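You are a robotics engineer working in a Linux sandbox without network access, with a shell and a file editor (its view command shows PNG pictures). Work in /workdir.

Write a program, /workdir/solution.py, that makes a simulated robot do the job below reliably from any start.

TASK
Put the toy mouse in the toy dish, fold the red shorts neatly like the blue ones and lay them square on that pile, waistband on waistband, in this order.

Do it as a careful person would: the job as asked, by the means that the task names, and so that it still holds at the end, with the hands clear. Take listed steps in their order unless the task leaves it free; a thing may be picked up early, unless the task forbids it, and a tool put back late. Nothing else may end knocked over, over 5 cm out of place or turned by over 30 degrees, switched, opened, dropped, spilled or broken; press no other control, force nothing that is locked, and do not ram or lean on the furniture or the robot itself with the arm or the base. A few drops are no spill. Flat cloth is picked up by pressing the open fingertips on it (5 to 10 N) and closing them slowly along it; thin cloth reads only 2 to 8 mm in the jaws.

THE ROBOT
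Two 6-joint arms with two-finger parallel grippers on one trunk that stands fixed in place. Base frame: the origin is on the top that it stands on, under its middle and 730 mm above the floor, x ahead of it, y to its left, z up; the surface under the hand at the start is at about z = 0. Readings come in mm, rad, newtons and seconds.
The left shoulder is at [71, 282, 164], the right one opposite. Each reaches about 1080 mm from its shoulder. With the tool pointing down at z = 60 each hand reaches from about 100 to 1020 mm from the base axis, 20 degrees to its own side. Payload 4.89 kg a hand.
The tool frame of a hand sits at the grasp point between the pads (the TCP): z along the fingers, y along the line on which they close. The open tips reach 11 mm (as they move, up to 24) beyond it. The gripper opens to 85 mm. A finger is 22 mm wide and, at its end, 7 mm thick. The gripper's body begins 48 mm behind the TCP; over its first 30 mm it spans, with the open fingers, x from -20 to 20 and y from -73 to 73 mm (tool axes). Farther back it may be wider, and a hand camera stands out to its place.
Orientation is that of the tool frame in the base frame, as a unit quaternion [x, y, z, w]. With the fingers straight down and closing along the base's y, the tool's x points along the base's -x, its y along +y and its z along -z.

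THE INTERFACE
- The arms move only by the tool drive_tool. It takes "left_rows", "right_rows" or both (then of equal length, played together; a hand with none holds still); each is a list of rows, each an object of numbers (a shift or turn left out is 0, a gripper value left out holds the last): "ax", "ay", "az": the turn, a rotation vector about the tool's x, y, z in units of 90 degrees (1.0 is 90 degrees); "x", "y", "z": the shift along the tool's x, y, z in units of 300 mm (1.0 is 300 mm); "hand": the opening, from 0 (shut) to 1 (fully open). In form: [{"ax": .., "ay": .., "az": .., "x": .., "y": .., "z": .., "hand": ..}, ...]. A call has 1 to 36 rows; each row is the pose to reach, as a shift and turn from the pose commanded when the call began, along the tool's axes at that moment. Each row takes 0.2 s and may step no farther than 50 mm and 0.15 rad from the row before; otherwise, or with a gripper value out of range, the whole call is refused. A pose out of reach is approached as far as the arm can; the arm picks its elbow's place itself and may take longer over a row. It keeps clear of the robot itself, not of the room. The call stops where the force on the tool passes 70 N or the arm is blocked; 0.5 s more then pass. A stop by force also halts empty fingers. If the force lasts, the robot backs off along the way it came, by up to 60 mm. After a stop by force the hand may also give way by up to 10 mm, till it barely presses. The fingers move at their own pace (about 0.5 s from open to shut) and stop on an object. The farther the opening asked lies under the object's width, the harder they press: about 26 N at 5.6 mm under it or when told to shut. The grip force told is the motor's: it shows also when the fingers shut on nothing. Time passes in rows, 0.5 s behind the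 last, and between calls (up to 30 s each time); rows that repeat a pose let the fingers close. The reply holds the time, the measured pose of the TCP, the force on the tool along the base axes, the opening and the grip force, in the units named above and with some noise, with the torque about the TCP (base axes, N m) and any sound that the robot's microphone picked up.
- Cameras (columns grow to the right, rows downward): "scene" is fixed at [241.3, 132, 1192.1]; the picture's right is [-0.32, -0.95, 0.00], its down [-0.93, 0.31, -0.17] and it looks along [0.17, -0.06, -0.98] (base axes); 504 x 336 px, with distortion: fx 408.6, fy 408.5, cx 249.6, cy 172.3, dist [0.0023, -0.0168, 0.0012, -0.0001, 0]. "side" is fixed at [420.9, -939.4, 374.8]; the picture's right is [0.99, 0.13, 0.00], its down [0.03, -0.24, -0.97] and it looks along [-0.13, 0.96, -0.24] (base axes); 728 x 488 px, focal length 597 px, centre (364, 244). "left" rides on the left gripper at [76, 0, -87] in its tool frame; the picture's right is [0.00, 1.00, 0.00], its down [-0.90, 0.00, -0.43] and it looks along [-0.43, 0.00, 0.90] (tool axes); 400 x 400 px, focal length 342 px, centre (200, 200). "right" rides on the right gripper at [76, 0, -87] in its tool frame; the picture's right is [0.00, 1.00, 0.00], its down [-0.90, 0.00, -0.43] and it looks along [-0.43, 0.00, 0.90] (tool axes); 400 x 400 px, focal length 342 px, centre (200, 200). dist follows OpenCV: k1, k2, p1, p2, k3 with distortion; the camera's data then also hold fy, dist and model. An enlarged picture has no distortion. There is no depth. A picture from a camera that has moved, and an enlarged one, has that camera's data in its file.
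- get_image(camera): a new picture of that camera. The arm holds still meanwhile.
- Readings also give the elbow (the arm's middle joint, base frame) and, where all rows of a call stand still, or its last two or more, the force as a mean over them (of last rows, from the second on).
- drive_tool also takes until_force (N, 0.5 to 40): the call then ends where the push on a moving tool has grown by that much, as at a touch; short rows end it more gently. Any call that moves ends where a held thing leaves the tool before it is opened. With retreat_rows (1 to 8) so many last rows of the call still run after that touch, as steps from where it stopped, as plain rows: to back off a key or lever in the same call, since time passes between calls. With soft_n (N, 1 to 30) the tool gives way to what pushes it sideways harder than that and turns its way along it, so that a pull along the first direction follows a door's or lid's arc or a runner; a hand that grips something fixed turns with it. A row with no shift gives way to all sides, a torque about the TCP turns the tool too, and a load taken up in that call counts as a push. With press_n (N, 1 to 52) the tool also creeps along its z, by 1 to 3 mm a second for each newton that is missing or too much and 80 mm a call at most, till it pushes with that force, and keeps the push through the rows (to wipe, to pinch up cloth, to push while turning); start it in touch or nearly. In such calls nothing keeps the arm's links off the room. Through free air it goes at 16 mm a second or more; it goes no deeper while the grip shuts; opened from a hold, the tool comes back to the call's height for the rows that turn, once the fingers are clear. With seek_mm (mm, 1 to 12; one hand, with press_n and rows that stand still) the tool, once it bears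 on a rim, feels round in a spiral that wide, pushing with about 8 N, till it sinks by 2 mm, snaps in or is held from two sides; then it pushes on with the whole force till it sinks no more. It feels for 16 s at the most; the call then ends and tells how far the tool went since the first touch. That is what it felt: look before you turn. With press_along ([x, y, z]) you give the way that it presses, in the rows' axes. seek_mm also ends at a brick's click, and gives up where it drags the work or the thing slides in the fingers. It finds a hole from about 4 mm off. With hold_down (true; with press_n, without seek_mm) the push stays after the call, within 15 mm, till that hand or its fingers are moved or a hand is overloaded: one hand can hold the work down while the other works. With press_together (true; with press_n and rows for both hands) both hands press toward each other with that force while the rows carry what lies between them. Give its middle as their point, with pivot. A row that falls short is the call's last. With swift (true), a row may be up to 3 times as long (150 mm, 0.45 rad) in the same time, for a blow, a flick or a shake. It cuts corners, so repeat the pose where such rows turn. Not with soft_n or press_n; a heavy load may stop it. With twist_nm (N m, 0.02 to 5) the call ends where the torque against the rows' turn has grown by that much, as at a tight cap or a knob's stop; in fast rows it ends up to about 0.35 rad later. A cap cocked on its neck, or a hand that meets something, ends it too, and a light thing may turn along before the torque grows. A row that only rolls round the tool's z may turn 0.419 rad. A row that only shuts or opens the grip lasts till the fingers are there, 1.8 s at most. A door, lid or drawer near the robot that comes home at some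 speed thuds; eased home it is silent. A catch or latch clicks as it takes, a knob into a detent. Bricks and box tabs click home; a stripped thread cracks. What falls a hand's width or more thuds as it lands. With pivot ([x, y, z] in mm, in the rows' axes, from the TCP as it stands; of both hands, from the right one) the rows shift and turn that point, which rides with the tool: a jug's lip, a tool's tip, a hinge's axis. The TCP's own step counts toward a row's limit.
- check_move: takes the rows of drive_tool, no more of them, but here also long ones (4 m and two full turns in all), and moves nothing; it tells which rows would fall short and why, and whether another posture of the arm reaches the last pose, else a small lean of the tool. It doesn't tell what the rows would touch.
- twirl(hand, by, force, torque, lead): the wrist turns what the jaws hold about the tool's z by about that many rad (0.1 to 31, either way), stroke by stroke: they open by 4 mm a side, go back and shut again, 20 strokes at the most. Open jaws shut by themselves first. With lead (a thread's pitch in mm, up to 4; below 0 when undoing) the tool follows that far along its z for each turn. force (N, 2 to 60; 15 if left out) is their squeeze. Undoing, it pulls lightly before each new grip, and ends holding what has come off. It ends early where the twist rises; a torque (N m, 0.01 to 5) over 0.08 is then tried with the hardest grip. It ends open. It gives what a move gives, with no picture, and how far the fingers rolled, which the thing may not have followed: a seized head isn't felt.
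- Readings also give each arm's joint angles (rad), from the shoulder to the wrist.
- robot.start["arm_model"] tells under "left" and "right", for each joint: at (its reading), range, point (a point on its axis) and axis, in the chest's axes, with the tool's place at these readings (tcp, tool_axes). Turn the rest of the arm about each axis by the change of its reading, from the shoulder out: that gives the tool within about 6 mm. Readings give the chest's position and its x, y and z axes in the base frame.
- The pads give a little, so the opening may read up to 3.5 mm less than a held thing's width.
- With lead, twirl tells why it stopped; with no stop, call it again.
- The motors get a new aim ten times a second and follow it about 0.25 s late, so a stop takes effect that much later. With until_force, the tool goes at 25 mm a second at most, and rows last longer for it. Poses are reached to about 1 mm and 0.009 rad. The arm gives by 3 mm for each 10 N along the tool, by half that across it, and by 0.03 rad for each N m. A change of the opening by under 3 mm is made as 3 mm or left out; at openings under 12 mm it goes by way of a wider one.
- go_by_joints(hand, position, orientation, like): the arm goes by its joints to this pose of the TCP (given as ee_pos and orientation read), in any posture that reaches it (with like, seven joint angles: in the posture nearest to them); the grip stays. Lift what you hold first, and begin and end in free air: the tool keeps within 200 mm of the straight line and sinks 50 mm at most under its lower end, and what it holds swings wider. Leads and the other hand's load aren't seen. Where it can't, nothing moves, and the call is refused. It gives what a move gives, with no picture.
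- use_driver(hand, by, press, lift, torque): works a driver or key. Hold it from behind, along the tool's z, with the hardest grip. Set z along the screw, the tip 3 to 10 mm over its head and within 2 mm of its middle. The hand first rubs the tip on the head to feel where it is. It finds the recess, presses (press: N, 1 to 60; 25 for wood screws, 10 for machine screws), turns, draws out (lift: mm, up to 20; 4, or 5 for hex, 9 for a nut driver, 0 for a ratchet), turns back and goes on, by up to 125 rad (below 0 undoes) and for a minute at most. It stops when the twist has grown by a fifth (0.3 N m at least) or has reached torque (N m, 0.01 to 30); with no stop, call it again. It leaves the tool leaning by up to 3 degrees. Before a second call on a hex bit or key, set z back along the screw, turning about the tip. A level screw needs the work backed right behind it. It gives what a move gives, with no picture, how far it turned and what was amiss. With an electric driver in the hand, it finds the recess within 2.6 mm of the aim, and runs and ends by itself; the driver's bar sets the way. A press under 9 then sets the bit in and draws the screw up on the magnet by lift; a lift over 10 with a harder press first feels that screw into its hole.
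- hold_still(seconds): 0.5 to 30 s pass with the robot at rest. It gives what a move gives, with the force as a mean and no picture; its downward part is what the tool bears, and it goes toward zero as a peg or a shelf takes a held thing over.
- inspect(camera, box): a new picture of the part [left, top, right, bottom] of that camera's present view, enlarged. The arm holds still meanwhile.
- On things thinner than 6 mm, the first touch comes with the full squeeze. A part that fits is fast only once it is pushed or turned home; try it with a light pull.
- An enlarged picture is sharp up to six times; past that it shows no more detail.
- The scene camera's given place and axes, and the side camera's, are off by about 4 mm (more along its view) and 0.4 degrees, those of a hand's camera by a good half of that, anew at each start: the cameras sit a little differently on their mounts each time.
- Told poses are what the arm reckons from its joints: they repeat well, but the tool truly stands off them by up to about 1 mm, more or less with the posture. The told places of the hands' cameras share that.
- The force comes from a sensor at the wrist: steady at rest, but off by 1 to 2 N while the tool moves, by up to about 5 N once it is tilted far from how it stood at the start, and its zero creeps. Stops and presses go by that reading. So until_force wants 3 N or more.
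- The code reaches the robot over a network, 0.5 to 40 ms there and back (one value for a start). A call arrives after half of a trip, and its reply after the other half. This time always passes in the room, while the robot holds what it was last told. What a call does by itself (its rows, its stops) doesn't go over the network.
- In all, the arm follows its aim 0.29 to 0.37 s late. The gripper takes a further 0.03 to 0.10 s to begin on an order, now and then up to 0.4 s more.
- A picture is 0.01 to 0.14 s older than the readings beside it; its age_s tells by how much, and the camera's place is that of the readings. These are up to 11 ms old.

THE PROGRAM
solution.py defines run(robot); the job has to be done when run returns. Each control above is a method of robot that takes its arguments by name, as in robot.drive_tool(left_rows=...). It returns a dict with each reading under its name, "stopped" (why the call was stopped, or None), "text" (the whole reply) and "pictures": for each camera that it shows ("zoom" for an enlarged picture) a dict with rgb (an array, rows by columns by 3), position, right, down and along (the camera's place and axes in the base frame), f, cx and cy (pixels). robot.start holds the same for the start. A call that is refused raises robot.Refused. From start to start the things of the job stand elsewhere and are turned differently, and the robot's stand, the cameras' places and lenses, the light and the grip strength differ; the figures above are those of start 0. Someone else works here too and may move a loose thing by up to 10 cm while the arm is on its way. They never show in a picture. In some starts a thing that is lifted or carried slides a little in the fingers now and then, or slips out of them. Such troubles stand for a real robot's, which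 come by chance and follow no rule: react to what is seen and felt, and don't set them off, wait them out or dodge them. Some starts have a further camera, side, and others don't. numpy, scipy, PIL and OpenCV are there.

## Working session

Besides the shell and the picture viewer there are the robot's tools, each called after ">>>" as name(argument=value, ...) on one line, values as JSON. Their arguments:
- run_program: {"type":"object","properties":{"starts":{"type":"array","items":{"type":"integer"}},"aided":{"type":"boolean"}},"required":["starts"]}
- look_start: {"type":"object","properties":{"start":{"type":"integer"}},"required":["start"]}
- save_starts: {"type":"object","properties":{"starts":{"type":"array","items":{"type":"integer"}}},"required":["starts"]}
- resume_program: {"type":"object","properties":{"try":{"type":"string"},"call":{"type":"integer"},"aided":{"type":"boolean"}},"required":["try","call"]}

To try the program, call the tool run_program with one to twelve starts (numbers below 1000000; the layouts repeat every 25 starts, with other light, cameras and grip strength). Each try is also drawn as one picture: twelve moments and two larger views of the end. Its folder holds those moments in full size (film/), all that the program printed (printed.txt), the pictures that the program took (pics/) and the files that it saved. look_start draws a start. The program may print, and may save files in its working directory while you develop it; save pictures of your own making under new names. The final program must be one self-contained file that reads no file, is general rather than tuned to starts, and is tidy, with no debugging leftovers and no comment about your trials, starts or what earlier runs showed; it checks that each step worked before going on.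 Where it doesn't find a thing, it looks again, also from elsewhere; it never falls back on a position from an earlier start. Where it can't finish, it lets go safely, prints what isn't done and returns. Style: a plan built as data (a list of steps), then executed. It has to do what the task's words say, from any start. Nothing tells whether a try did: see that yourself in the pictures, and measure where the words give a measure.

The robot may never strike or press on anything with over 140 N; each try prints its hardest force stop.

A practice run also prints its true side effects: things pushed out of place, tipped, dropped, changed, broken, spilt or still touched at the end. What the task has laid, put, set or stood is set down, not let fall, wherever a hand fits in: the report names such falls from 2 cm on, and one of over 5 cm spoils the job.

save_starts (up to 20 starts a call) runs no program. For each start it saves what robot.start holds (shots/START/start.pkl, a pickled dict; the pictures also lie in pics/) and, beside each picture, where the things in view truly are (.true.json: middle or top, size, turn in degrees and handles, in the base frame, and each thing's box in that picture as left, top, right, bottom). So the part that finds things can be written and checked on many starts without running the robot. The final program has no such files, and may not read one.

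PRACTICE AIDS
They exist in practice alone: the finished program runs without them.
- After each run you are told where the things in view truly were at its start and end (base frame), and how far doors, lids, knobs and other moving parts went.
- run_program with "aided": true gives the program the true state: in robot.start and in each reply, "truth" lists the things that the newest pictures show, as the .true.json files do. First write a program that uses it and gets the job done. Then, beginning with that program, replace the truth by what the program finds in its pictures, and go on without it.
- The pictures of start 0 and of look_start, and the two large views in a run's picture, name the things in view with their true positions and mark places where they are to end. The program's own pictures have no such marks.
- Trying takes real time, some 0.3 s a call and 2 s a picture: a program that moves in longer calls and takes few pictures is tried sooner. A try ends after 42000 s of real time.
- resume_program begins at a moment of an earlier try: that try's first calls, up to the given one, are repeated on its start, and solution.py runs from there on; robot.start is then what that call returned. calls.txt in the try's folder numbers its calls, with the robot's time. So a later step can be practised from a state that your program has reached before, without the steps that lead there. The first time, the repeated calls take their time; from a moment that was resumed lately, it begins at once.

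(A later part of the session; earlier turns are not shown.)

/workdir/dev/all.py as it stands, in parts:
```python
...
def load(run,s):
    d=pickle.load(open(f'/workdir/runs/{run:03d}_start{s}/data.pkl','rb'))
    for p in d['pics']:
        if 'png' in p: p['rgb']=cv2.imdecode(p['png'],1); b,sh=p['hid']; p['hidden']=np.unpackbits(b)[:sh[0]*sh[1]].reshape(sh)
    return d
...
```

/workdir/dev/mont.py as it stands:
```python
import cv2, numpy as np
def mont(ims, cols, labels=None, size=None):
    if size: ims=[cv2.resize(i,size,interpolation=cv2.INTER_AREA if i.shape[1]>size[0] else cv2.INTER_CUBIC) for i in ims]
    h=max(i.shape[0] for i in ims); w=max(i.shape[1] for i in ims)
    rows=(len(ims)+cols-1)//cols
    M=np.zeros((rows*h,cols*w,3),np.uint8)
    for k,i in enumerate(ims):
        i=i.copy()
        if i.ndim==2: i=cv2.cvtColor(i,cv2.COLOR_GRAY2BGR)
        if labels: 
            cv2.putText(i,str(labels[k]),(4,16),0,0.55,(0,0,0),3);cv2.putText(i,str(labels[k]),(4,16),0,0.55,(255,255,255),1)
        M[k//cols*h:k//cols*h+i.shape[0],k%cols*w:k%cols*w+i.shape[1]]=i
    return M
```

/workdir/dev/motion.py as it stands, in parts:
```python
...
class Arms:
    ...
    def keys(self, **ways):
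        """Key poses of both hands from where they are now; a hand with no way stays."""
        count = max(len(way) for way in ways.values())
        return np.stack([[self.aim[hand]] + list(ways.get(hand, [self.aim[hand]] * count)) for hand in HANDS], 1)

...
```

```bash
cd /workdir && cat src/e_job.py
```

```text
# ---------------------------------------------------------------------------- the job

class Thing(NamedTuple):
    """What to look for: its colour, least area (mm2), height, and the camera's height for a good look."""
    name: str
    colour: Callable
    least: float
    height: float
    look_from: float


PILE = Thing("pile of blue shorts", TopView.blue, 20000, 28.0, 560.0)
DISH = Thing("toy dish", TopView.yellow, 1200, 27.0, 480.0)
MOUSE = Thing("toy mouse", TopView.purple, 350, 30.0, 480.0)
SHORTS = Thing("red shorts", TopView.red, 12000, 6.0, 700.0)
SEARCH_SPOTS = np.array([(450, 0), (450, 400), (750, 300), (450, -400), (750, -200), (700, 650), (300, 800)], float)

SPREADING = Lay(335.0, 3.5, 0.5, [(-500, 540), (-495, 470), (-415, 415), (-80, 80), (-30, 35), (0, 16)])
SHAKING = SPREADING._replace(taut=500.0, pull=2.5, reach=310.0)
DRAPING = Lay(425.0, 0.0, 0.0, [(310, 356), (280, 281), (60, 78), (0, 15)])
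UNCOVERING = [(15, 25, 100), (20, 130, 90), (15, 195, 25)]  # along the waistband, away from it, and height
TURNING = [(-205, 86, 14), (-75, 176, 28), (25, 136, 25), (100, 76, 16)]  # along the pile, height, and slack
TURNING_ALONE = [(-190, 90), (-75, 190), (30, 170), (130, 110), (200, 70), (236, 48)]  # along the pile, and height
TURNING_BACK = [(30, 170, 150), (30, 20, 230), (30, -130, 150), (25, -215, 50), (25, -238, 14)]  # on the pile's axes
SETBACKS = (0.0, 80.0, 130.0, 170.0, 210.0)  # how far short of the pile the shorts may be laid where the arms need that
LEG_GAP = 26.0
NECK_OPENING = 54.0
NECK_SHIFT = 9.0           # toward the upper leg, so that the lower one reaches out as far
TOP_LAYER_OPENING = 30.0
HEM_SPOT = (64.0, 180.0)   # where the hand that holds the inner hems ends up, on the pile
NECK_SPOT = (36.0, 246.0)  # and the one that holds the waistband's middle
LEGS_SPOT = (157.0, 98.0)  # where the middle of the legs belongs
FOLD_SPOTS = [(240, 30), (145, 25), (50, 25), (60, 243), (140, 243)]  # where the folded shorts are pressed flat
PILE_BOX = np.array([(0, 0), (317, 278)], float)
PANEL = np.array([(30, 30), (240, 30), (160, 195), (30, 195)], float)  # the plain cloth on top of folded shorts


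class State(enum.Enum):
    """How the hands last left the shorts; what lies hidden in them is known only from this."""
    HEAPED = "as they were found"
    LOOSE = "in no known shape"
    SPREAD = "laid down with the whole waistband drawn out"
    HALVED = "laid down leg on leg"
    RUFFLED = "leg on leg, but unfolded since"


class Job:
    """What is known of the table, and the steps of the job."""

    def __init__(self, robot):
        self.arms = Arms(robot)
        self.eyes = Eyes(self.arms)
        self.pincher = Pincher(self.arms)
        self.last_seen = {}
        self.table = np.array([BASE["left"], BASE["right"], (0.0, 0.0)])
        self.clutter = np.empty((0, 2))
        self.perch = 0.0  # how high the mouse lies on the shorts, should it have fallen onto them
        self.pile = self.dish = self.mouse = None
        self.view = self.outline = self.marks = None
        self.corners = []
        self.state = State.HEAPED
        self.waist_toward = None  # where the waistband trails once the shorts were laid out by their legs

    # ------------------------------------------------------------------------ looking round

    def overview(self):
        return TopView([self.eyes.picture("scene")], Frame((450, 100), 0), 900, 10.0, 3.0)

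    def wider_table(self, view, spot):
        """The table with the wood that the view shows; its colour is taken round the spot, on the known part if possible."""
        near = length(view.ground - spot) < 260
        known = near & view.filled(self.table)
        return hull(np.vstack([self.table, table_points(view, known if known.sum() > 0.25 * near.sum() else near)]))

    def hints(self, thing, view):
        """Where the view shows something of the thing's colour, the likeliest place first."""
        spots = [middle(hull(patch)) for patch in view.patches(thing.colour(view), thing.least / 4)]
        return sorted(spots, key=lambda spot: depth_in(self.table, spot) < 0)[:2]

    def places_to_look(self, thing):
        if thing in self.last_seen:
            yield self.last_seen[thing]
        self.arms.travel({hand: Arms.rest(hand) for hand in HANDS})
        yield from self.hints(thing, self.overview())
        yield from SEARCH_SPOTS

    def seek(self, thing, judge):
        """Look down on the thing until it shows whole; gives what the judge makes of the view and its outline."""
        for spot in self.places_to_look(thing):
            for _ in range(3):
                try:
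                    picture = self.eyes.look(spot, thing.look_from)
                except Trouble:
                    break
                view = TopView([picture], Frame(spot, 0), 0.75 * thing.look_from, thing.height)
                table = self.wider_table(view, spot)
                patches = [patch for patch in view.patches(thing.colour(view), thing.least)
                           if depth_in(table, middle(hull(patch))) > -20]
                if not patches:
                    break
                centre = middle(hull(patches[0]))
                off_centre, spot = length(centre - spot), centre
                if off_centre < 0.2 * thing.look_from:
                    found = judge(picture, view, patches[0])
                    if found is not None:
                        self.last_seen[thing], self.table = centre, table
                        return found
        raise Trouble("the %s was not found" % thing.name)

    def survey(self):
        self.eyes.balance()
        view = self.overview()
        for heap in view.patches(view.red(), SHORTS.least / 4)[:1]:
            self.table = hull(np.vstack([self.table, heap, table_points(view, length(view.ground - middle(heap)) < 260)]))
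        for thing in (PILE, DISH, MOUSE, SHORTS):
            for spot in self.hints(thing, view)[:1]:
                self.last_seen[thing] = spot
        self.find_dish()
        self.find_pile()

    def find_pile(self):
        self.pile = self.seek(PILE, lambda picture, view, outline: pile_frame(view, outline))

    def check_pile(self):
        centre = self.pile.world(middle(FOLDED))
        view = TopView([self.eyes.look(centre, PILE.look_from)], Frame(centre, 0), 250, PILE.height, 2.0)
        if has_moved(view, self.pile.world(FOLDED)):
            self.find_pile()

    def find_dish(self):
        self.dish = self.seek(DISH, lambda picture, view, outline: self.dish_in(view, outline))

    @staticmethod
    def dish_in(view, outline):
        """The dish's rim, from all the yellow that lies round a patch of it."""
        parts = [p for p in view.patches(view.yellow(), 150) if length(p - middle(hull(outline))).max() < 150]
        rim = hull(np.vstack(parts + [outline]))
        return rim if np.abs(box_of(rim)[1] - (150, 110)).max() < 25 else None

    def surface(self, spot, margin=0.0):
        """The height of what lies under a spot: the pile, the dish's floor or the table."""
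        if depth_at(self.pile.world(FOLDED), spot) > -margin:
            return PILE_HEIGHT
        return 4.0 if depth_in(self.dish, spot) > 0 else 0.0

    # ------------------------------------------------------------------------ the mouse

    def mouse_in(self, picture, spot):
        """The mouse's frame, if the picture shows it near the spot."""
        for _ in range(2):
            view = TopView([picture], Frame(spot, 0), 130, self.surface(spot) + self.perch + 0.55 * MOUSE_HEIGHT, 1.0)
            body = cv2.morphologyEx(view.purple().astype(np.uint8), cv2.MORPH_OPEN, np.ones((5, 5), np.uint8))
            patches = view.patches(body, MOUSE.least, bridge=8.0)
            if not patches:
                return None
            mouse = mouse_frame(hull(patches[0]))
            spot = mouse.origin
        return mouse

    def find_mouse(self):
        def judge(picture, view, outline):
            spot = middle(outline)
            ring = spot + 45 * heading(np.arange(0.0, 360.0, 10.0))
            self.perch = 0.0
            if view.sample(np.float32(view.red()), ring[None]).mean() > 0.6:
                spot = self.measure_perch(picture, spot)
            return self.mouse_in(picture, spot)

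        self.mouse = self.seek(MOUSE, judge)

    def measure_perch(self, picture, spot):
        """Find from a second viewpoint how high the mouse lies on the shorts; gives its place."""
        rays = []
        for seen in (picture, self.eyes.look(spot + 150 * unit(picture["position"][:2] - middle(self.dish)), MOUSE.look_from)):
            mouse = self.mouse_in(seen, spot)
            if mouse is None:
                return spot
            point = np.r_[mouse.origin, self.surface(mouse.origin) + 0.55 * MOUSE_HEIGHT]
            rays.append((mouse.origin, (seen["position"] - point)[:2] / (seen["position"] - point)[2]))
        (first, first_slope), (second, second_slope) = rays
        self.perch = np.clip(dot(second - first, first_slope - second_slope) / length(first_slope - second_slope) ** 2, 0, 130)
        return first + self.perch * first_slope

    def mouse_plan(self, goal):
        """The hand, and its poses at the mouse and in the goal's frame; it leans the same way in both, as little as it can."""
        choices = []
        for hand in HANDS:
            picks, places, costs = [], [], []
            for flip, pitch, slant, turn in itertools.product((0, 180), (0, -12, 12, -24, 24, -36, 36, -48, 48), (0, -12, 12),
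                                                              range(0, 360, 15)):
                for poses, spot, yaw in ((picks, self.mouse.origin, self.mouse.yaw + 90 + flip),
                                         (places, goal.origin, goal.yaw + 90 + turn)):
                    poses.append(pose(spot, self.surface(spot) + 1, yaw, Frame((0, 0), yaw).world((slant, pitch))))
                costs.append(abs(pitch) + 3 * abs(slant) + 3 * abs(np.sin(np.radians(turn))))
            costs, resting = np.array(costs), np.tile(Arms.rest(OTHER[hand]), (len(costs), 1))
            for poses in (np.array(picks), np.array(places)):
                for lift in (0, 110):
                    pair = [raised(poses, lift), resting][::1 if hand == "left" else -1]
                    costs += 20 * misses(np.stack(pair, 1)).max(1)
                roll = np.abs(posture(hand, poses)[3])
                costs += 0.02 * roll + 20 * np.maximum(roll - 150, 0)
            best = np.argmin(costs)
            choices.append((costs[best], hand, raised(picks[best], self.perch), places[best]))
        cost, hand, pick, place = min(choices, key=lambda choice: choice[0])
        if cost > 20 * MAX_MISS:
            raise Trouble("no hand reaches both the mouse and its place")
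        return hand, pick, place

    def mouse_goal(self):
        """The dish's frame, or one on bare table that both hands reach if the mouse has to change hands."""
        dish = box_of(self.dish)[0]
        with contextlib.suppress(Trouble):
            self.mouse_plan(dish)
            return dish
        self.look_at_shorts()
        spots = np.array(list(itertools.product(range(380, 700, 20), range(-300, 301, 20))), float)
        room = [depth_in(self.table, spots)] + [-depth_in(taken, spots) for taken in (self.dish, self.outline, self.pile.world(FOLDED))]
        return Frame(spots[np.argmax(np.minimum(np.min(room, 0), 80) - 0.1 * length(spots))], 0.0)

    def hover(self, hand, goal, **options):
        """Bring one hand above a pose, and give that pose with its yaw as the hand now counts it."""
        self.arms.travel({hand: raised(goal, 110), OTHER[hand]: Arms.rest(OTHER[hand])}, **options)
        return raised(self.arms.aim[hand], -110)

    def move_mouse(self):
        arms, goal = self.arms, self.mouse_goal()
        for _ in range(3):
            hand, pick, place = self.mouse_plan(goal)
            pick = self.hover(hand, touching(pick, 21.0), openings={hand: 58.0})
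            arms.move({hand: [raised(pick, 48)]})
            before, self.mouse = self.mouse, self.mouse_in(self.eyes.picture(hand), self.mouse.origin)
            if self.mouse is None:
                raise Trouble("the mouse is no longer where it lay")
            if length(self.mouse.origin - before.origin) < 7 and abs(wrap(2 * (self.mouse.yaw - before.yaw))) < 40:
                break
        arms.move({hand: [raised(pick, 25)]})
        arms.move({hand: [pick]}, step=5.0, until_force=8.0)
        arms.grip({hand: 15.0})
        arms.begin_trail()
        arms.move({hand: [raised(arms.aim[hand], 70)]}, step=24.0)
        if arms.opening(hand) < 17:
            raise Trouble("the jaws missed the mouse")
        ends = np.array([pick[:2], place[:2]]) - BASE[hand]
        straight = length(ends.mean(0)) - length(ends).mean()
        place = self.hover(hand, touching(place, 21.0), step=42.0, bends=(straight, straight / 2, 0.0, 120.0))
        if depth_in(self.dish, goal.origin) > 0:
            place = self.over_dish(hand, place)
        arms.move({hand: [raised(place, 35)]})
        arms.move({hand: [raised(place, -3)]}, step=5.0, until_force=4.0)
        arms.grip({hand: 46.0})
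        arms.move({hand: [raised(arms.aim[hand], 90)]}, step=30.0)
        self.last_seen[MOUSE] = place[:2]

    def over_dish(self, hand, place):
        """Make sure with the mouse in hand that the dish is still below, and follow it if it is not."""
        view = TopView([self.eyes.picture(hand)], Frame(place[:2], 0), 260, DISH.height)
        depths = depth_in(self.dish, view.ground[view.yellow()])
        if (depths < -14).sum() * view.grain**2 < 600 and len(depths) * view.grain**2 > 1500:
            return place
        view = TopView([self.eyes.look(place[:2], 560.0, (hand,), 15.0)], Frame(place[:2], 0), 300, DISH.height)
        rims = [self.dish_in(view, patch) for patch in view.patches(view.yellow(), DISH.least)[:1]]
        if rims and rims[0] is not None:
            place[:2] += middle(rims[0]) - middle(self.dish)
            self.dish, self.last_seen[DISH] = rims[0], middle(rims[0])
        return self.hover(hand, place, step=42.0)

    def look_at_mouse(self):
        self.find_mouse()
        if length(self.mouse.origin - middle(self.dish)) < 200:
            self.find_dish()

    def mouse_is_in_dish(self):
        return depth_in(self.dish, self.mouse.origin) > 18

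    # ------------------------------------------------------------------------ spreading

    def relief(self, places):
        """How high cloth lies at these places."""
        return SHORTS.height + PILE_HEIGHT * np.clip(1 + depth_in(self.pile.world(FOLDED), places) / 40, 0, 1)

    def look_at_shorts(self):
        """Get a view of the whole of the red shorts, their outline, and such marks of theirs as show."""
        def judge(picture, view, outline):
            centre, pictures = middle(hull(outline)), [picture]
            half = length(outline - centre).max() + 25
< truncated lines 288-421 >
...   if legs:
            self.waist_toward = frame.yaw + 180

    def waist_shows(self):
        return len(self.corners) == 2

    def spread(self):
        """The waist corners are pinched across the band, or on the slant where the arms need it."""
        pairs = [((25 if self.state is State.HEAPED else 250) * sum(skews),
                  [self.top_grip(c.point + 13 * c.edge + 17 * c.inward, bearing(c.inward + skew * c.edge))
                   for c, skew in zip(self.corners, skews)]) for skews in itertools.product((0.0, 1.7), repeat=2)]
        _, span = self.lay_out(pairs, SPREADING)
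        if span > SPREADING.taut - 7:
            self.state = State.SPREAD

    def lie_spread(self):
        if self.state is not State.SPREAD or not self.marks or self.marks.gap > 14:
            return False
        hems = self.marks.hems
        return (np.abs(hems[:, 0] + 450).max() < 50 and hems[0, 1] - hems[1, 1] < 150
                and self.draping_miss(self.marks.frame) <= MAX_MISS)

    # ------------------------------------------------------------------------ leg on leg

    def close_legs(self):
        """Draw one leg's inner hem up to the other's, so that one hand can gather both."""
        frame, hems = self.marks.frame, self.marks.hems
        moved = int(hems[1, 0] > hems[0, 0])
        outward = frame.yaw + (90 if moved == 0 else -90)
        point = frame.world(hems[moved] + (22, 0))
        grip = edge_grip(point, self.surface(point, 10), outward, 28.0)
        goal = grip.spot + (hems[1 - moved] - hems[moved]) @ frame.axes + LEG_GAP * heading(outward)
        self.draw(grip, [pose(goal, self.surface(goal, 20) + z, outward) for z in (25, 8)])

    def legs_lie_close(self):
        return self.lie_spread() and self.marks.hems[0, 1] - self.marks.hems[1, 1] < 42

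    def hem_frame(self, shift, repeats=0):
        """The frame for draping; each repeated pinch gathers more waistband, which then falls out past the hand."""
        return Frame(self.pile.world(np.add(HEM_SPOT, shift)), self.pile.yaw + (-4.0, -2.0, -0.5)[repeats])

    def centre_grips(self, hems, neck, gap=20.0):
        """Grips on the centre line of spread shorts: the left hand gathers both inner hems, the right the waistband."""
        up = unit(neck - hems)
        return {"left": self.top_grip(hems + 25 * up, bearing(up) + 90, opening=min(gap + 50, 85.0), reads=(2.6, 24.0)),
                "right": self.top_grip(neck - 12 * up, bearing(up) + 90, opening=NECK_OPENING, reads=(4.8, 7.3), deeper=-10 * up)}

    def draping_plan(self, grips):
        """The path for grips on the centre line, and the setback that it needs."""
        for setback in SETBACKS:
            frame = self.hem_frame((0, -setback))
            if length(frame.world((DRAPING.course[0][0], -DRAPING.taut)) - BASE["right"]) < FULL_REACH:
                break
        return hanging_path(grips, frame, DRAPING, self.surface), setback

    def draping_miss(self, frame):
        """By how much reach or clearance would be missed in draping shorts that lie spread in this frame."""
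        return self.draping_plan(self.centre_grips(frame.world((-450, 0)), frame.origin))[0].miss

    def drape_by(self, grips, inset=0.0):
        """Lift the shorts by their centre line, so that they hang leg on leg, and draw them across the pile."""
        self.check_pile()
        path, setback = self.draping_plan(grips)
        repeats = self.pincher.take(grips, path, self.glance)
        self.state = State.LOOSE
        if self.arms.opening("right") < 3.9:
            raise Trouble("the waistband gapes")
        self.last_seen[SHORTS] = self.pile.world((150, -50))
        self.pincher.hang_and_lay(self.hem_frame((-inset, -inset - setback), repeats["right"]), DRAPING, self.surface)
        self.state = State.HALVED

    def drape(self):
        frame, hems = self.marks.frame, self.marks.hems
        self.drape_by(self.centre_grips(frame.world((hems[:, 0].max(), hems[:, 1].mean())), frame.world((0, NECK_SHIFT)),
                                        hems[0, 1] - hems[1, 1]))

    def centre_line(self):
        """The ends of the centre fold of shorts that lie leg on leg: at the hems, and at the waistband."""
        return [farthest(self.outline, self.pile.yaw + turn) for turn in (135, -135)]

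    def centre_line_shows(self):
        hems, neck = self.centre_line()
        return self.state in (State.HALVED, State.RUFFLED) and 400 < length(hems - neck) < 500

    def drape_anew(self):
        hems, neck = self.centre_line()
        line, grips = Frame(neck, bearing(hems - neck) - 90), {}
        for hand, along, bite, least in (("left", length(hems - neck) - 25, 40.0, 3.2), ("right", 14.0, 30.0, 3.9)):
            point = farthest(self.outline[np.abs(line.local(self.outline)[:, 1] - along) < 6], line.yaw + 180)
            grips[hand] = edge_grip(point, self.surface(point, 10), line.yaw, bite, (least, 24.0))
        self.drape_by(grips, inset=12.0)

    def shortfall(self):
        """The way from the legs to their place in the pile's axes, or None unless the shorts lie smoothly leg on leg."""
        found = match(HALVED, self.pile.local(self.outline), [0.0])
        return LEGS_SPOT - found.frame.world((150, 350)) if found.outward < 26 and found.inward < 34 else None

    def lie_in_line(self):
        way = self.shortfall() if self.state is State.HALVED else None
        return way is not None and way[1] > -25 and abs(way[0]) < 25 + 0.2 * max(way[1], 0)

    def draw_legs_up(self):
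        """Take both hems by their middle and draw the shorts along until the legs lie in their place."""
        way = self.shortfall()
        local = self.pile.local(self.outline)
        point = self.pile.world(farthest(local[np.abs(local[:, 0] + way[0] - LEGS_SPOT[0]) < 8], 90.0))
        grip = edge_grip(point, self.surface(point, 10), self.pile.yaw - 90, 56.0)
        ends = np.array([grip.closed()[:2], point + (way - (0, 5)) @ self.pile.axes])
        self.draw(grip, [pose((0.8, 0.2) @ ends, PILE_HEIGHT + 25, grip.yaw), pose(ends[1], PILE_HEIGHT + 12, grip.yaw)],
                  20 * self.pile.axes[1])

    def legs_lie_on_pile(self):
        return self.lie_in_line() and self.shortfall()[1] < 25

    # ------------------------------------------------------------------------ the waist over the legs

    def band_frame(self):
        """The frame of the doubled waistband's edge, from the centre fold to the side seams."""
        corners = [farthest(self.outline, self.pile.yaw + turn) for turn in (-135, -55)]
        return Frame(corners[0], bearing(corners[1] - corners[0]))

    def waist_grips(self):
        """Grips on the ends of the doubled waistband: the left hand at the centre fold, the right at the side seams."""
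        band, grips = self.band_frame(), {}
        for hand, side, level, bite, reads in (("left", 1, 20.0, 30.0, HOLDING), ("right", -1, 33.0, 50.0, (4.2, 24.0))):
            point = farthest(self.outline[np.abs(band.local(self.outline)[:, 1] - level) < 6], band.yaw + 90 + 90 * side)
            grips[hand] = edge_grip(point, self.surface(point, 10), band.yaw + 90 - 80 * side, bite, reads)
        return grips

    def turning(self, holding):
        """Ways from the hands' poses that take the waistband over the legs; the hands turn outward as it does."""
        span, ways = length(holding["left"][:2] - holding["right"][:2]), {}
        for hand, side, across in (("left", 1, NECK_SPOT[0]), ("right", -1, NECK_SPOT[0] + span)):
            across = self.pile.local(holding[hand][:2])[0], across
            ways[hand] = [pose(self.pile.world((np.interp(w, (-250, 100), across) + side * slack / 2, w)), z,
                               holding[hand][3] + side * np.interp(w, (-250, 100), (0, 140))) for w, z, slack in TURNING]
        return ways

    def last_stroke(self, here):
        """Ways in which the left hand draws the waistband on to its place while the right one withdraws."""
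        return {"left": [pose(self.pile.world(np.add(NECK_SPOT, (0, w))), z, here["left"][3]) for w, z in ((-45, 68), (0, 48))],
                "right": [pose(here["right"][:2] - 60 * self.pile.axes[1], here["right"][2] + 60, here["right"][3])] * 2}

    def turn_waist(self):
        grips = self.waist_grips()
        ways = self.turning({hand: grip.closed() for hand, grip in grips.items()})
        stroke = self.last_stroke({hand: ways[hand][-1] for hand in HANDS})
        path = carry_path(grips, {hand: ways[hand] + stroke[hand] for hand in HANDS})
        if path.miss < MAX_MISS - 4:
            self.turn_by_the_ends(grips, path)
        else:
            self.turn_by_the_middle()
        self.last_seen[SHORTS] = self.pile.world(middle(FOLDED))
        self.press_fold()

    def turn_by_the_ends(self, grips, path):
        self.pincher.take(grips, path, self.glance)
        path = self.arms.clear_path(self.turning(self.arms.aim))
        for first, last in ((0, 2), (2, 4)):
            self.pincher.carry(path, first, last, HANDS, step=35.0)
        self.pincher.release(["right"], (25.0, -30.0) @ self.pile.axes)
        self.arms.move(self.last_stroke(self.arms.aim), step=30.0)
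        self.pincher.release(["left"])

    def turn_by_the_middle(self):
        """With one hand, where the other does not reach."""
        pile, band = self.pile, self.band_frame()
        point = farthest(self.outline[np.abs(band.local(self.outline)[:, 0] - 85) < 10], band.yaw - 90)
        grip = edge_grip(point, self.surface(point, 10), band.yaw + 90, 48.0, (4.2, 24.0))
        begin, end = (pile.local(grip.closed()[:2])[0], grip.yaw), (100.0, grip.yaw + wrap(pile.yaw - band.yaw))
        way = []
        for along, z in TURNING_ALONE:
            across, yaw = (np.interp(along, (-250, 100), pair) for pair in zip(begin, end))
            way.append(pose(pile.world((across, along)), z, yaw))
        self.draw(grip, way, 20 * pile.axes[1])

    def press_fold(self):
        """Press the cross fold and the waistband flat, lightly and with open fingertips."""
        arms = self.arms
        spots = [pose(self.pile.world(spot), PILE_HEIGHT - 7, self.pile.yaw) for spot in FOLD_SPOTS]
        hand, path = best_hand(Grip(spots[0][:2], PILE_HEIGHT, self.pile.yaw), spots)
        arms.travel(dict(zip(HANDS, path.keys[0])), {hand: 60.0})
        for down in self.pincher.counted(path.keys[3:])[:, HANDS.index(hand)]:
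            arms.move({hand: [raised(arms.aim[hand], max(down[2] + 62 - arms.aim[hand][2], 0)), raised(down, 62), raised(down, 37)]})
            arms.move({hand: [down]}, step=8.0, until_force=8.0)
        arms.move({hand: [raised(arms.aim[hand], 70)]})

    def lie_folded(self):
        local = self.pile.local(self.outline)
        beyond = (np.array([local.min(0), local.max(0)]) - PILE_BOX) * [[-1], [1]]
        return (beyond.max() < 22 and beyond.min() > -28 and match(FOLDED, local, [0.0]).inward < 30
                and creased_share(self.view, self.pile.world(PANEL)) < 0.07)

    def waist_lies_turned(self):
        neck, fold = self.pile.local(self.centre_line())
        return self.state is State.HALVED and neck[1] > 225 and fold[1] > -70

    def turn_waist_back(self):
        """Take the waistband by the end of its centre fold, and lay it back beside the pile."""
        neck = self.pile.local(self.centre_line()[0])
        local = self.pile.local(self.outline)
        point = self.pile.world(farthest(local[np.abs(local[:, 0] - neck[0] - 24) < 6], 90.0))
        grip = edge_grip(point, PILE_HEIGHT, self.pile.yaw - 90, 30.0)
        self.draw(grip, [pose(self.pile.world((across, along)), z, grip.yaw) for across, along, z in TURNING_BACK])
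        self.state = State.RUFFLED


# ---------------------------------------------------------------------------- the plan

class Step(NamedTuple):
    words: str
    act: Callable
    worked: Callable  # whether the latest look shows its result
    tries: int


class Remedy(NamedTuple):
    """A short way back to the steps, for when none of their results shows."""
    words: str
    act: Callable
    suits: Callable  # whether the latest look calls for it
    tries: int


class Task(NamedTuple):
    words: str
    look: Callable
    steps: list
    remedies: list


CARRY_MOUSE = Step("carry the mouse to the dish", Job.move_mouse, Job.mouse_is_in_dish, 6)
FOLDING = [
    Step("bring both waist corners into view", Job.shake_out, Job.waist_shows, 12),
    Step("spread the shorts by their waistband", Job.spread, Job.lie_spread, 9),
    Step("draw the legs together", Job.close_legs, Job.legs_lie_close, 8),
    Step("lay the shorts leg on leg in line with the pile", Job.drape, Job.lie_in_line, 6),
    Step("draw the legs up onto the pile", Job.draw_legs_up, Job.legs_lie_on_pile, 6),
    Step("turn the waist over onto the legs", Job.turn_waist, Job.lie_folded, 5),
]
FOLDING_REMEDIES = [
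    Remedy("uncover the second waist corner", Job.uncover, Job.one_corner_shows, 2),
    Remedy("turn the waist back", Job.turn_waist_back, Job.waist_lies_turned, 3),
    Remedy("lay the shorts leg on leg again", Job.drape_anew, Job.centre_line_shows, 4),
]
PLAN = [
    Task("put the toy mouse in the toy dish", Job.look_at_mouse, [CARRY_MOUSE], []),
    Task("fold the red shorts onto the pile", Job.look_at_shorts, FOLDING, FOLDING_REMEDIES),
    Task("check that the mouse has stayed in the dish", Job.look_at_mouse, [CARRY_MOUSE], []),
]
MISHAPS = (Trouble, ValueError, IndexError, ZeroDivisionError, cv2.error)  # odd outlines may leave nothing to measure


def next_step(job, task, tried):
    """Look, and give the step after the last one whose result shows; None if that is the task's last."""
    task.look(job)
    following = None
    for step in reversed(task.steps):
        if step.worked(job):
            return following
        following = step
    return next((remedy for remedy in task.remedies if tried.count(remedy) < remedy.tries and remedy.suits(job)), following)


def carry_out(job, task):
    """Take the step that the table calls for until the task is done; it is not begun anew once its last step is spent."""
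    tried = []
    while step := next_step(job, task, tried):
        for needed in (step, task.steps[-1]):
            if tried.count(needed) == needed.tries:
                raise Trouble("it did not work to " + needed.words)
        tried.append(step)
        try:
            step.act(job)
        except MISHAPS as mishap:
            print("Could not %s: %s." % (step.words, mishap))
            job.pincher.put_back()


def run(robot):
    job, left = Job(robot), list(PLAN)
    try:
        job.survey()
        while left:
            carry_out(job, left[0])
            left.pop(0)
    except MISHAPS as mishap:
        print("Stopped: %s." % mishap)
    for task in left:
        print("Not done: %s." % task.words)
    try:
        job.arms.travel({hand: Arms.rest(hand) for hand in HANDS})
    except Trouble as trouble:
        print("The hands are not back at rest: %s." % trouble)
```

```bash
cd /workdir && sed -n 280,425p src/e_job.py; cat dev/full.sh; cat dev/batch.py; cat dev/res.sh; ls dev
```

```text
        """How high cloth lies at these places."""
        return SHORTS.height + PILE_HEIGHT * np.clip(1 + depth_in(self.pile.world(FOLDED), places) / 40, 0, 1)

    def look_at_shorts(self):
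        """Get a view of the whole of the red shorts, their outline, and such marks of theirs as show."""
        def judge(picture, view, outline):
            centre, pictures = middle(hull(outline)), [picture]
            half = length(outline - centre).max() + 25
            if half < 240:
                pictures.insert(0, self.eyes.enlarged(picture, centre, half))
            for looks_left in (3, 2, 1, 0):
                view = TopView(pictures, Frame(centre, 0), half + 80, self.relief, 1.0)
                outline = view.patches(view.red(), 0)[0]
                cut = view.cut_off(outline)
                if not len(cut) or not looks_left:
                    return view, smooth(outline, 2.0)
                pictures.append(self.eyes.look(cut[len(cut) * looks_left // 4], SHORTS.look_from - 60))

        self.view, self.outline = self.seek(SHORTS, judge)
        self.marks, self.corners = None, []
        if self.state is State.HALVED:
            self.pile = followed_pile(self.view, self.pile)
        elif self.waist_toward is not None:
            self.corners = edge_corners(self.outline, self.waist_toward, 230)
        elif self.state is State.HEAPED:
            self.corners = waist_corners(self.view, self.outline)
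        elif marks := spread_marks(self.outline, self.pile.yaw):
            self.marks, self.corners = marks, marks.corners

    def glance(self, hand):
        """Make sure, just above the shorts, that they still lie where they were seen."""
        view = TopView([self.eyes.picture(hand)], Frame(self.arms.aim[hand][:2], 0), 130, self.relief, 2.0)
        if has_moved(view, self.outline):
            raise Trouble("the shorts are no longer where they lay")

    def clear_places(self, lay):
        """Frames in which there is room for a lay beside the pile, with what speaks against each."""
        places, posts = [], np.array([BASE["left"], BASE["right"], (0.0, 0.0)])
        cover = np.vstack([SPREAD, [(across, side * lay.reach) for across in (0, -150) for side in (1, -1)]])
        grid = np.array(list(itertools.product(range(120, 600, 20), range(-1100, 100, 20))))
        necks = self.pile.world(grid)
        for turn in range(-40, 41, 10):
            axes = Frame((0, 0), self.pile.yaw + turn)

            def overlap(points, margin):
                return np.maximum(depth_in(cover, axes.local(points - necks[:, None])).max(1) + margin, 0)

            cost = (4 * np.maximum(18 - depth_in(self.table, necks[:, None] + axes.world(SPREAD)).min(1), 0)
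                    + 5 * overlap(np.vstack([self.dish, self.clutter]), 35) + 2 * overlap(posts, 140) + 5 * overlap(posts, 120)
                    + 0.4 * overlap(evenly(self.pile.world(FOLDED), 30), 15) + 0.4 * abs(turn)
                    + 0.2 * np.maximum(-500 - grid[:, 1], 0))
            for hand, spots in (("left", necks + axes.world((-430, 0))), ("right", necks)):
                cost += np.maximum(np.abs(length(spots - BASE[hand]) - 560) - 270, 0)
            places += [(cost[k], Frame(necks[k], axes.yaw)) for k in np.argsort(cost)[:40:8]]
        return sorted(places, key=lambda place: place[0])

    def look_for_room(self):
        """Look over the table beyond the dish, and note what else stands there."""
        spot = middle(self.dish) + 320 * unit(middle(self.dish) - self.pile.world(middle(FOLDED)))
        view = TopView([self.eyes.look(spot, SHORTS.look_from)], Frame(spot, 0), 420, 0.0, 3.0)
        self.table = self.wider_table(view, spot)
        for patch in view.patches(view.foreign(), 1500):
            points = evenly(patch, 25.0)
            self.clutter = np.vstack([self.clutter, points[depth_in(self.table, points) > 0]])

    def spreading_plan(self, pairs, lay):
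        """Grips, path and place for laying the shorts out such that they can be taken up again, and the worst miss in that.

        pairs lists the pairs of grips to choose from, each with what speaks against it."""
        plans = []
        for (cost, frame), (penalty, pair) in itertools.product(self.clear_places(lay)[:14], pairs):
            if plans and cost + penalty + 10 > min(plan[0] for plan in plans):
                continue
            grips = dict(zip(HANDS, sorted(pair, key=lambda grip: -frame.local(grip.spot)[1])))
            path = hanging_path(grips, frame, lay, self.surface)
            missed = np.array([path.miss, self.draping_miss(Frame(frame.world((10, 0)), frame.yaw))])
            plans.append((cost + penalty + 10 * np.maximum(missed - 6, 0).sum(), grips, path, frame, missed.max()))
        return min(plans, key=lambda plan: plan[0])[1:]

    def lay_out(self, pairs, lay):
        """Take the shorts up with both hands, let them hang and lay them out on free table; gives that place and the span."""
        grips, path, frame, miss = self.spreading_plan(pairs, lay)
        if miss > MAX_MISS - 3:
            self.look_for_room()
            grips, path, frame, miss = self.spreading_plan(pairs, lay)
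        if path.miss > MAX_MISS:
            self.fetch(frame)
            raise Trouble("the shorts had to be brought within both hands' reach first")
        self.pincher.take(grips, path, self.glance)
        self.state, self.waist_toward, self.last_seen[SHORTS] = State.LOOSE, None, frame.world((-220, 0))
        return frame, self.pincher.hang_and_lay(frame, lay, self.surface)

    def top_grip(self, spot, yaw, **more):
        return Grip(spot, self.surface(spot, 25), yaw, **more)

    def draw(self, grip, way, away=(0.0, 0.0)):
        """Pinch cloth with the hand that is better placed, take it through the way and let it go."""
        hand, path = best_hand(grip, way)
        self.pincher.take({hand: grip}, path, self.glance)
        self.pincher.carry(path, 2, 2 + len(way), [hand])
        self.pincher.release([hand], away)

    def pinchable(self, places):
        """The spots nearest to these places where the cloth can be pinched from above."""
        inner = cv2.erode(np.uint8(self.view.filled(self.outline)), cv2.getStructuringElement(cv2.MORPH_ELLIPSE, (33, 33)))
        points = self.view.ground[inner > 0]
        points = points[(depth_in(self.dish, points) < -60) & (depth_in(self.table, points) > 10)]
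        return [points[np.argmin(length(points - place))] for place in places]

    def fetch(self, frame):
        """Take the shorts to a free place with one hand."""
        spot, = self.pinchable([middle(self.outline)])
        end = frame.world((-200, 0))
        start = end + 250 * unit(spot - end)
        self.draw(self.top_grip(spot, frame.yaw), [pose(place, z, frame.yaw) for place, z in
                                                   ((spot, 600), (start, 600), (start, 330), (end, 60))])
        self.state, self.waist_toward, self.last_seen[SHORTS] = State.LOOSE, None, end

    def one_corner_shows(self):
        return self.state is State.HEAPED and len(self.corners) == 1

    def uncover(self):
        """Lift what lies on the far end of the waistband, and lay it away from it."""
        corner, = self.corners
        tip = farthest(self.outline, bearing(corner.edge + 0.3 * corner.inward))
        into = bearing(middle(self.outline) - tip)
        spot = tip + 28 * heading(into)
        self.draw(self.top_grip(spot, into + 90),
                  [pose(spot + along * corner.edge + away * corner.inward, z, into + 90) for along, away, z in UNCOVERING])

    def shake_out(self):
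        """Lay the shorts out by the top layer at two far points: the ends of the legs if they show, else what trailed last."""
        legs, pairs = leg_tips(self.outline), []
        trailing = [(200 + abs(turn), [farthest(self.outline, self.pile.yaw + 180 + turn + side) for side in (48, -48)])
                    for turn in (0, 35, -35, 70, -70, 120, -120, 180)]
        for penalty, tips in ([(0, legs)] if legs else []) + trailing:
            first, second = self.pinchable(tips)
            if length(first - second) > 150:
                yaw = bearing(first - second) + 90
                pairs.append((penalty, [self.top_grip(spot, yaw, opening=TOP_LAYER_OPENING) for spot in (first, second)]))
        frame, _ = self.lay_out(pairs, SHAKING)
        if legs:
            self.waist_toward = frame.yaw + 180

    def waist_shows(self):
        return len(self.corners) == 2
#!/bin/bash
cat /workdir/src/[a-y]_*.py /workdir/dev/xl3.py /workdir/dev/xl2.py /workdir/dev/xl4.py > /workdir/solution.py
[ -n "$1" ] && cat - >> /workdir/solution.py
mkdir -p /tmp/smoke; cd /tmp/smoke; python3 -c "
import sys,runpy;sys.path.insert(0,'/workdir/dev')
from fake import Fake
runpy.run_path('/workdir/solution.py')['run'](Fake(4))" 2>&1 | tail -5 | cut -c1-300
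python3 -m pyflakes /workdir/solution.py 2>/dev/null | grep -i undefined
date
PLAN[1]=PLAN[1]._replace(steps=[PLAN[1].steps[0]._replace(tries=0)]+PLAN[1].steps[1:-1]+[PLAN[1].steps[-1]._replace(tries=2)])
def _top(j):
    j.eyes.picture('scene'); t=truth(j.arms,'red shorts'); return t[0]['top_z'] if t else -1
_pf=Job.press_fold
def _press(j):
    tops=[_top(j)]; _pf(j); tops.append(_top(j)); keep=list(FOLD_SPOTS)
    FOLD_SPOTS[:]=[(135,243),(60,243)]
    try: _pf(j); tops.append(_top(j))
    finally: FOLD_SPOTS[:]=keep; print('tops',*tops)
Job.press_fold=_press
#!/bin/bash
# res.sh RUN START <<'E' def exp(j,a): ... E
{ python3 /workdir/dev/rsm.py $1 $2; cat; cat <<'F'
def body(j,a):
    restore(j); out=traced(j); tell_release(j); j.last_seen[PILE]=j.pile.world((150,130)); j.last_seen[SHORTS]=j.pile.world((150,0)); j.last_seen[DISH]=middle(j.dish)
    try: exp(j,a)
    finally: finish(j,out)
F
} | /workdir/dev/full.sh x | tail -2
all.py
b1.py
batch.py
cal.py
cast.py
chk.py
dmap.py
drp.py
dry.py
drym.py
ed.py
fake.py
fin.py
full.sh
geo.py
jit.py
jit2.py
kin.py
last.py
lay.py
lay2.py
lg.sh
lib.py
mont.py
motion.py
neck.py
off.py
outl.py
pinches.py
plc.py
rect.py
res.sh
rh.sh
rs.sh
rsm.py
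s21.py
s21b.py
s21c.py
s21d.py
s21e.py
s21f.py
samples.pkl
show.py
t59.py
tags.py
tbl.py
tips.py
turn.py
turn1.py
views.py
vw.py
x.sh
xl.py
xl2.py
xl3.py
xl4.py
```

```bash
cd /workdir && ls; ls runs 2>/dev/null | tail -5; cat dev/fin.py; cat dev/xl2.py dev/xl4.py | head -120
```

```text
bak
dev
pics
runs
shots
solution.py
src
start0
v
057_start145
057_start146
057_start147
057_start148
057_start149
# fin.py RUN[:start].. : measures of each look after a turn
exec(open('/workdir/dev/all.py').read())
for a in sys.argv[1:]:
  run=int(a.split(':')[0])
  for s in ([int(a.split(':')[1])] if ':' in a else starts(run)):
    j,G=groups(run,s)
    for k,g in enumerate(G):
        if g[0]!='turn_waist': continue
        see(j,G[k-1][1]); b=j.band_frame(); ends=j.pile.local([farthest(j.outline,j.pile.yaw+t) for t in(-135,-55)]); sf=j.shortfall()
        t=see(j,g[1]); l=j.pile.local(j.outline); m=match(FOLDED,l,[0.0]); top=l[l[:,1]>235]
        if not len(top): continue
        print(run,s,'before: band r %.0f..%.0f w %.0f %.0f'%(*ends[:,0],*ends[:,1]),'short',sf,'| r %.0f..%.0f w %.0f..%.0f'%(l[:,0].min(),l[:,0].max(),l[:,1].min(),l[:,1].max()),'band r %.0f..%.0f'%(top[:,0].min(),top[:,0].max()),'in %.0f crease %.2f'%(m.inward,creased_share(j.view,j.pile.world(PANEL))),'top %d'%t['top_z'] if t else '')

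# ---- experiment helpers
import time,pickle,sys
np.set_printoptions(precision=1, suppress=True, linewidth=200)
A=lambda *a: np.array(a,float)
T0=time.time(); D={}; LOG=open('log.txt','w')
def log(*a): print(*a,file=LOG,flush=True)
def truth(a,name): return [t for t in a.readings.get('truth',[]) if t['name']==name]
def red(a,F,out=print):
    t=truth(a,'red shorts')
    if t:
        t=t[0]; f=lambda p:np.r_[F.local(p[:2]),p[2]].round().astype(int).tolist()
        out('red: own',[f(p) for p in t['own_corners']],'neck',f(t['neck']),'top',t['top_z'],'open',t['lies_open'])
def variant(robot):
    p=robot.start.get('pictures') or {}
    return {'scene':1,'zoom':2,'side':3}.get(next(iter(p),None),0)
def keep(name,obj):
    for p in obj['pics']: p['png']=cv2.imencode('.webp',p.pop('rgb'),[cv2.IMWRITE_WEBP_QUALITY,101])[1]
    pickle.dump(obj,open(name+'.pkl','wb'))
def watch(j):
    "log every call, keep every picture"
    a=j.arms; note=a.note; D['pics']=[]; D['job']={}; n=[0]
    def noted(r):
        note(r); n[0]+=1; f=sys._getframe(1); names=[]
        while f and f.f_code.co_name!='run': names.append(f.f_code.co_name); f=f.f_back
        names=[x for x in names if x not in('play','follow','move','<lambda>')]
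        log(n[0],'t%.1f(%d)'%(a.readings['time_s'],time.time()-T0),'<'.join(names[:3]),(r.get('stopped') or '')[:60],*[f"| {h[0]} {a.measured(h).round().astype(int).tolist()} F{a.force(h)} o{a.opening(h)}" for h in HANDS])
        if 'short' in r.get('text',''): log('TEXT',r['text'][:300].replace('\n',' '))
        return r
    a.note=noted
    for name in('picture','enlarged'):
        def wrapped(*args,fn=getattr(j.eyes,name)):
            p=fn(*args); f=sys._getframe(1); names=[]
            while f and f.f_code.co_name!='run': names.append(f.f_code.co_name); f=f.f_back
            t=truth(a,'red shorts')
            D['pics'].append(dict({k:v for k,v in p.items() if k!='hidden'},hid=(np.packbits(p['hidden']),p['hidden'].shape),call=n[0],by=names,truth=t[0] if t else None))
            if j.pile: red(a,j.pile,log)
            return p
        setattr(j.eyes,name,wrapped)
def done(j):
    D.update(pile=j.pile and (j.pile.origin,j.pile.yaw),dish=j.dish,table=j.table); keep('data',D)
    print('real %d s'%(time.time()-T0))
def run(robot):
    import traceback
    j=Job(robot); watch(j)
    try: body(j,j.arms)
    except Exception as t:
        log(traceback.format_exc()); print('FAILED',repr(t)[:150],[f.name for f in traceback.extract_tb(t.__traceback__)][2:])
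    done(j)
def mouse(j):
    j.survey()
    for k in range(4):
        if j.mouse_is_in_dish(): break
        try: j.move_mouse()
        except Trouble as t: print('trouble',t)
ORIGINS=np.array([[569, 349], [509, 372], [419, 344], [515, 484], [204, 228], [212, 402], [528, 333], [537, 326], [391, 193], [257, 248], [340, 263], [536, 417], [521, 448], [498, 372], [466, 410], [430, 400], [388, 332], [505, 467], [258, 190], [411, 224], [481, 509], [311, 807], [320, 178], [414, 193], [339, 188]])
def layout(j): return int(np.argmin(length(ORIGINS-j.pile.origin)))
def report(j,tag):
    t=truth(j.arms,'red shorts')
    if t:
        t=t[0]; f=lambda p:'%d,%d'%tuple(j.pile.local(p[:2]))
        print(tag,'own',*[f(p) for p in t['own_corners']],'neck',f(t['neck']),'top %d open %.2f'%(t['top_z'],t['lies_open']))
def tell_release(j):
    rel=j.pincher.release; a=j.arms
    def release(h,*k,**kk): log('RELEASE',h,[a.opening(x) for x in HANDS],'span %.0f'%length(a.aim['left'][:2]-a.aim['right'][:2])); rel(h,*k,**kk)
    j.pincher.release=release
def shot(j,tag,cam,target=None,half=120):
    p=j.eyes.picture(cam)
    if target is not None: p=j.eyes.enlarged(p,np.array(target[:2]),half)
    D['pics'][-1]['tag']=tag
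def traced(j):
    out=[]
    def wrap_step(st):
        def act(job):
            out.append(st.act.__name__[:6]+st.act.__name__[10:12]); log('STEP',st.act.__name__); st.act(job)
        return st._replace(act=act)
    PLAN[:]=[t._replace(steps=[wrap_step(s) for s in t.steps],remedies=[wrap_step(s) for s in t.remedies]) for t in PLAN]
    pinch=j.pincher.pinch
    def pinched(grips,posed):
        pinch(grips,posed); out.append('('+' '.join('%s%.1f'%(h[0],j.arms.opening(h)) for h in grips)+')')
    j.pincher.pinch=pinched
    carry=j.pincher.carry
    def carried(path,first,last,held,**k):
        try: carry(path,first,last,held,**k)
        finally:
            if len(held)==2: out.append('[%.1f %.1f]'%tuple(j.arms.opening(h) for h in held))
    j.pincher.carry=carried
    return out
def finish(j,out):
    print(*out)
    if j.outline is not None:
        o=j.pile.local(j.outline); print('L%d r %d..%d w %d..%d t%d'%(layout(j),o[:,0].min(),o[:,0].max(),o[:,1].min(),o[:,1].max(),j.arms.readings['time_s']))
def body(j,a):
    global Job
    out=traced(j); tell_release(j); keepjob=Job
    Job_=Job
    class Job(Job_):
        def __new__(c,robot): return j
    try: _real_run(a.robot)
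    finally: finish(j,out)
```

```bash
cd /workdir && ls runs/057_start139; cat runs/057_start139/printed.txt; cat dev/all.py; grep -c . runs/057_start139/log.txt; python3 - <<'E'
import pickle
D=pickle.load(open('/workdir/runs/057_start139/data.pkl','rb'))
print(D.keys()); print({k:(v if k not in('png','hid') else '..') for k,v in D['pics'][5].items()})
E
```

```text
calls.txt
data.pkl
film
film.png
log.txt
pics
printed.txt
solution.py
Could not carry the mouse to the dish: a move ended short (stopped in row 29 (left hand): the held thing left the tool; the commanded pose is now the measured one).
Could not carry the mouse to the dish: a move ended short (stopped in row 9 (right hand): the held thing left the tool; the commanded pose is now the measured one).
tops 74.0 73.0 67.0
tops 73.0 72.0 67.0
move_m move_m move_m uncove (l3.5) spread (l5.5 r5.1) close_ (l2.7) drape (l3.5 r4.3) (r6.6) turn_w (l4.7 r4.3) [4.7 4.3] [4.7 4.3] turn_w_b (l3.5) drape_ (l3.9 r7.4) (l3.9) (l4.7) turn_w (l6.2 r7.4) [6.2 7.0] [5.9 7.0]
L14 r 1..313 w -10..263 t463
real 3245 s
import sys,glob,pickle,json,os
sys.path.insert(0,'/workdir/dev')
from mont import *
from geo import loadpic
from lay2 import L
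from fake import Fake
exec(''.join(open(f).read() for f in sorted(glob.glob('/workdir/src/[a-y]_*.py'))))
np.set_printoptions(precision=1, suppress=True, linewidth=160)
def img(v): return (v.rgb[...,::-1]*255).astype(np.uint8).copy()
def draw(im,v,P,c=(0,255,0),closed=True,t=1): cv2.polylines(im,[np.round(v.pixels(P)*8).astype(np.int32)],closed,c,t,cv2.LINE_AA,3)
def mark(im,v,p,c=(0,255,0),r=4): cv2.circle(im,tuple(np.round(v.pixels(p)).astype(int).tolist()),r,c,1,cv2.LINE_AA)
def save(ims,cols,labels=None,size=None,name='a'): cv2.imwrite(f'/workdir/v/{name}.png',mont([i[::-1].copy() for i in ims],cols,labels,size))
def PF(s): return Frame(L[s]['o'],L[s]['yaw'])
def load(run,s):
    d=pickle.load(open(f'/workdir/runs/{run:03d}_start{s}/data.pkl','rb'))
    for p in d['pics']:
        if 'png' in p: p['rgb']=cv2.imdecode(p['png'],1); b,sh=p['hid']; p['hidden']=np.unpackbits(b)[:sh[0]*sh[1]].reshape(sh)
    return d
def CF(s):
    "the heap's corner frame in a layout"
    a=np.array([(110,-107),(212,-25),(150,60),(15,-4)],float); b=L[s]['own'][:,:2]
    m=(a-a.mean(0)).T@(b-b.mean(0)); yaw=bearing((m[0,0]+m[1,1],m[0,1]-m[1,0]))
    return Frame(b.mean(0)-Frame((0,0),yaw).world(a.mean(0)),yaw)
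def stub(s):
    j=Job(Fake(s)); l=L[s]; j.arms.travel({h:Arms.rest(h) for h in HANDS})
    fs=[f for f in sorted(glob.glob(f'/workdir/runs/*_start{s}/data.pkl'))[::-1] if int(f.split('/')[3][:3])>=24]
    if fs: j.table=pickle.load(open(fs[0],'rb'))['table']
    j.pile=PF(s); j.dish=Frame(l['dish'],l['dyaw']).world([(-75,-55),(75,-55),(75,55),(-75,55)])
    return j
def views(run,s):
    d=load(run,s); j=Job.__new__(Job); j.pile=Frame(*d['pile']); j.dish=d['dish']; j.table=d['table']; groups=[]
    for p in d['pics']:
        if 'look_at_shorts' not in p['by']: continue
        if 'judge' not in p['by']: groups.append([p])
        elif p['f']>400: groups[-1].insert(0,p)
        else: groups[-1].append(p)
    return j,groups
def starts(run): return sorted(int(f.split('start')[1]) for f in glob.glob(f'/workdir/runs/{run:03d}_start*'))
def shorts_view(j,g):
    t=[p['truth'] for p in g if p['truth']]; t=t[0] if t else None
    v=TopView(g,Frame(j.pile.world((150,-450)),0),1000,j.relief,4); o=v.patches(v.red(),0)[0]; c=middle(hull(o))
    v=TopView(g,Frame(c,0),length(o-c).max()+105,j.relief,1.0)
    return v,smooth(v.patches(v.red(),0)[0],2.0),t
STEPS=('uncover','open_up','shake_out','drape_anew','turn_waist_back','spread_by','spread','close_legs','drape','draw_legs_up','turn_waist','square_up','let_go')
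def groups(run,s):
    "job, and a list of [step before, pictures of the look, pictures in the next step]"
    d=load(run,s); j=Job.__new__(Job); j.pile=Frame(*d['pile']); j.dish=d['dish']; j.table=d['table']; G=[]; step='heap'; fresh=True
    for p in d['pics']:
        if 'look_at_shorts' not in p['by']:
            k=[k for k in STEPS if k in p['by']]
            if k and G: step=k[0]; fresh=True; G[-1][2].append(p)
        elif 'judge' not in p['by']:
            if fresh: G.append([step,[p],[]])
            else: G[-1][1]=[p]
            fresh=False
        elif p['f']>400: G[-1][1].insert(0,p)
        else: G[-1][1].append(p)
    return j,G
def see(j,g):
    j.view,j.outline,t=shorts_view(j,g); j.marks=spread_marks(j.outline,j.pile.yaw)
    j.corners=j.marks.corners if j.marks else waist_corners(j.view,j.outline); return t
361
dict_keys(['pics', 'job', 'pile', 'dish', 'table'])
{'position': array([691.3, 328.1, 480.9]), 'right': array([0.8675, 0.4974, 0.003 ]), 'down': array([ 0.4974, -0.8675,  0.0052]), 'along': array([ 0.0052, -0.003 , -1.    ]), 'f': 341.8, 'cx': 200.0, 'cy': 200.0, 'age_s': 0.099, 'camera': 'left', 'hid': '..', 'call': 23, 'by': ['look', 'seek', 'find_mouse', 'look_at_mouse', 'next_step', 'carry_out'], 'truth': {'name': 'red shorts', 'centre': [323.0, 151.0, 34.0], 'corners': [[435.0, 256.0, 2.0], [322.0, 299.0, 3.0], [219.0, 93.0, 1.0], [359.0, 38.0, 34.0]], 'top_z': 115.0, 'own_corners': [[355.0, 118.0, 1.0], [418.0, 231.0, 1.0], [331.0, 287.0, 5.0], [228.0, 178.0, 2.0]], 'lies_open': 0.18, 'neck': [347.0, 225.0, 1.0]}, 'png': '..'}
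```

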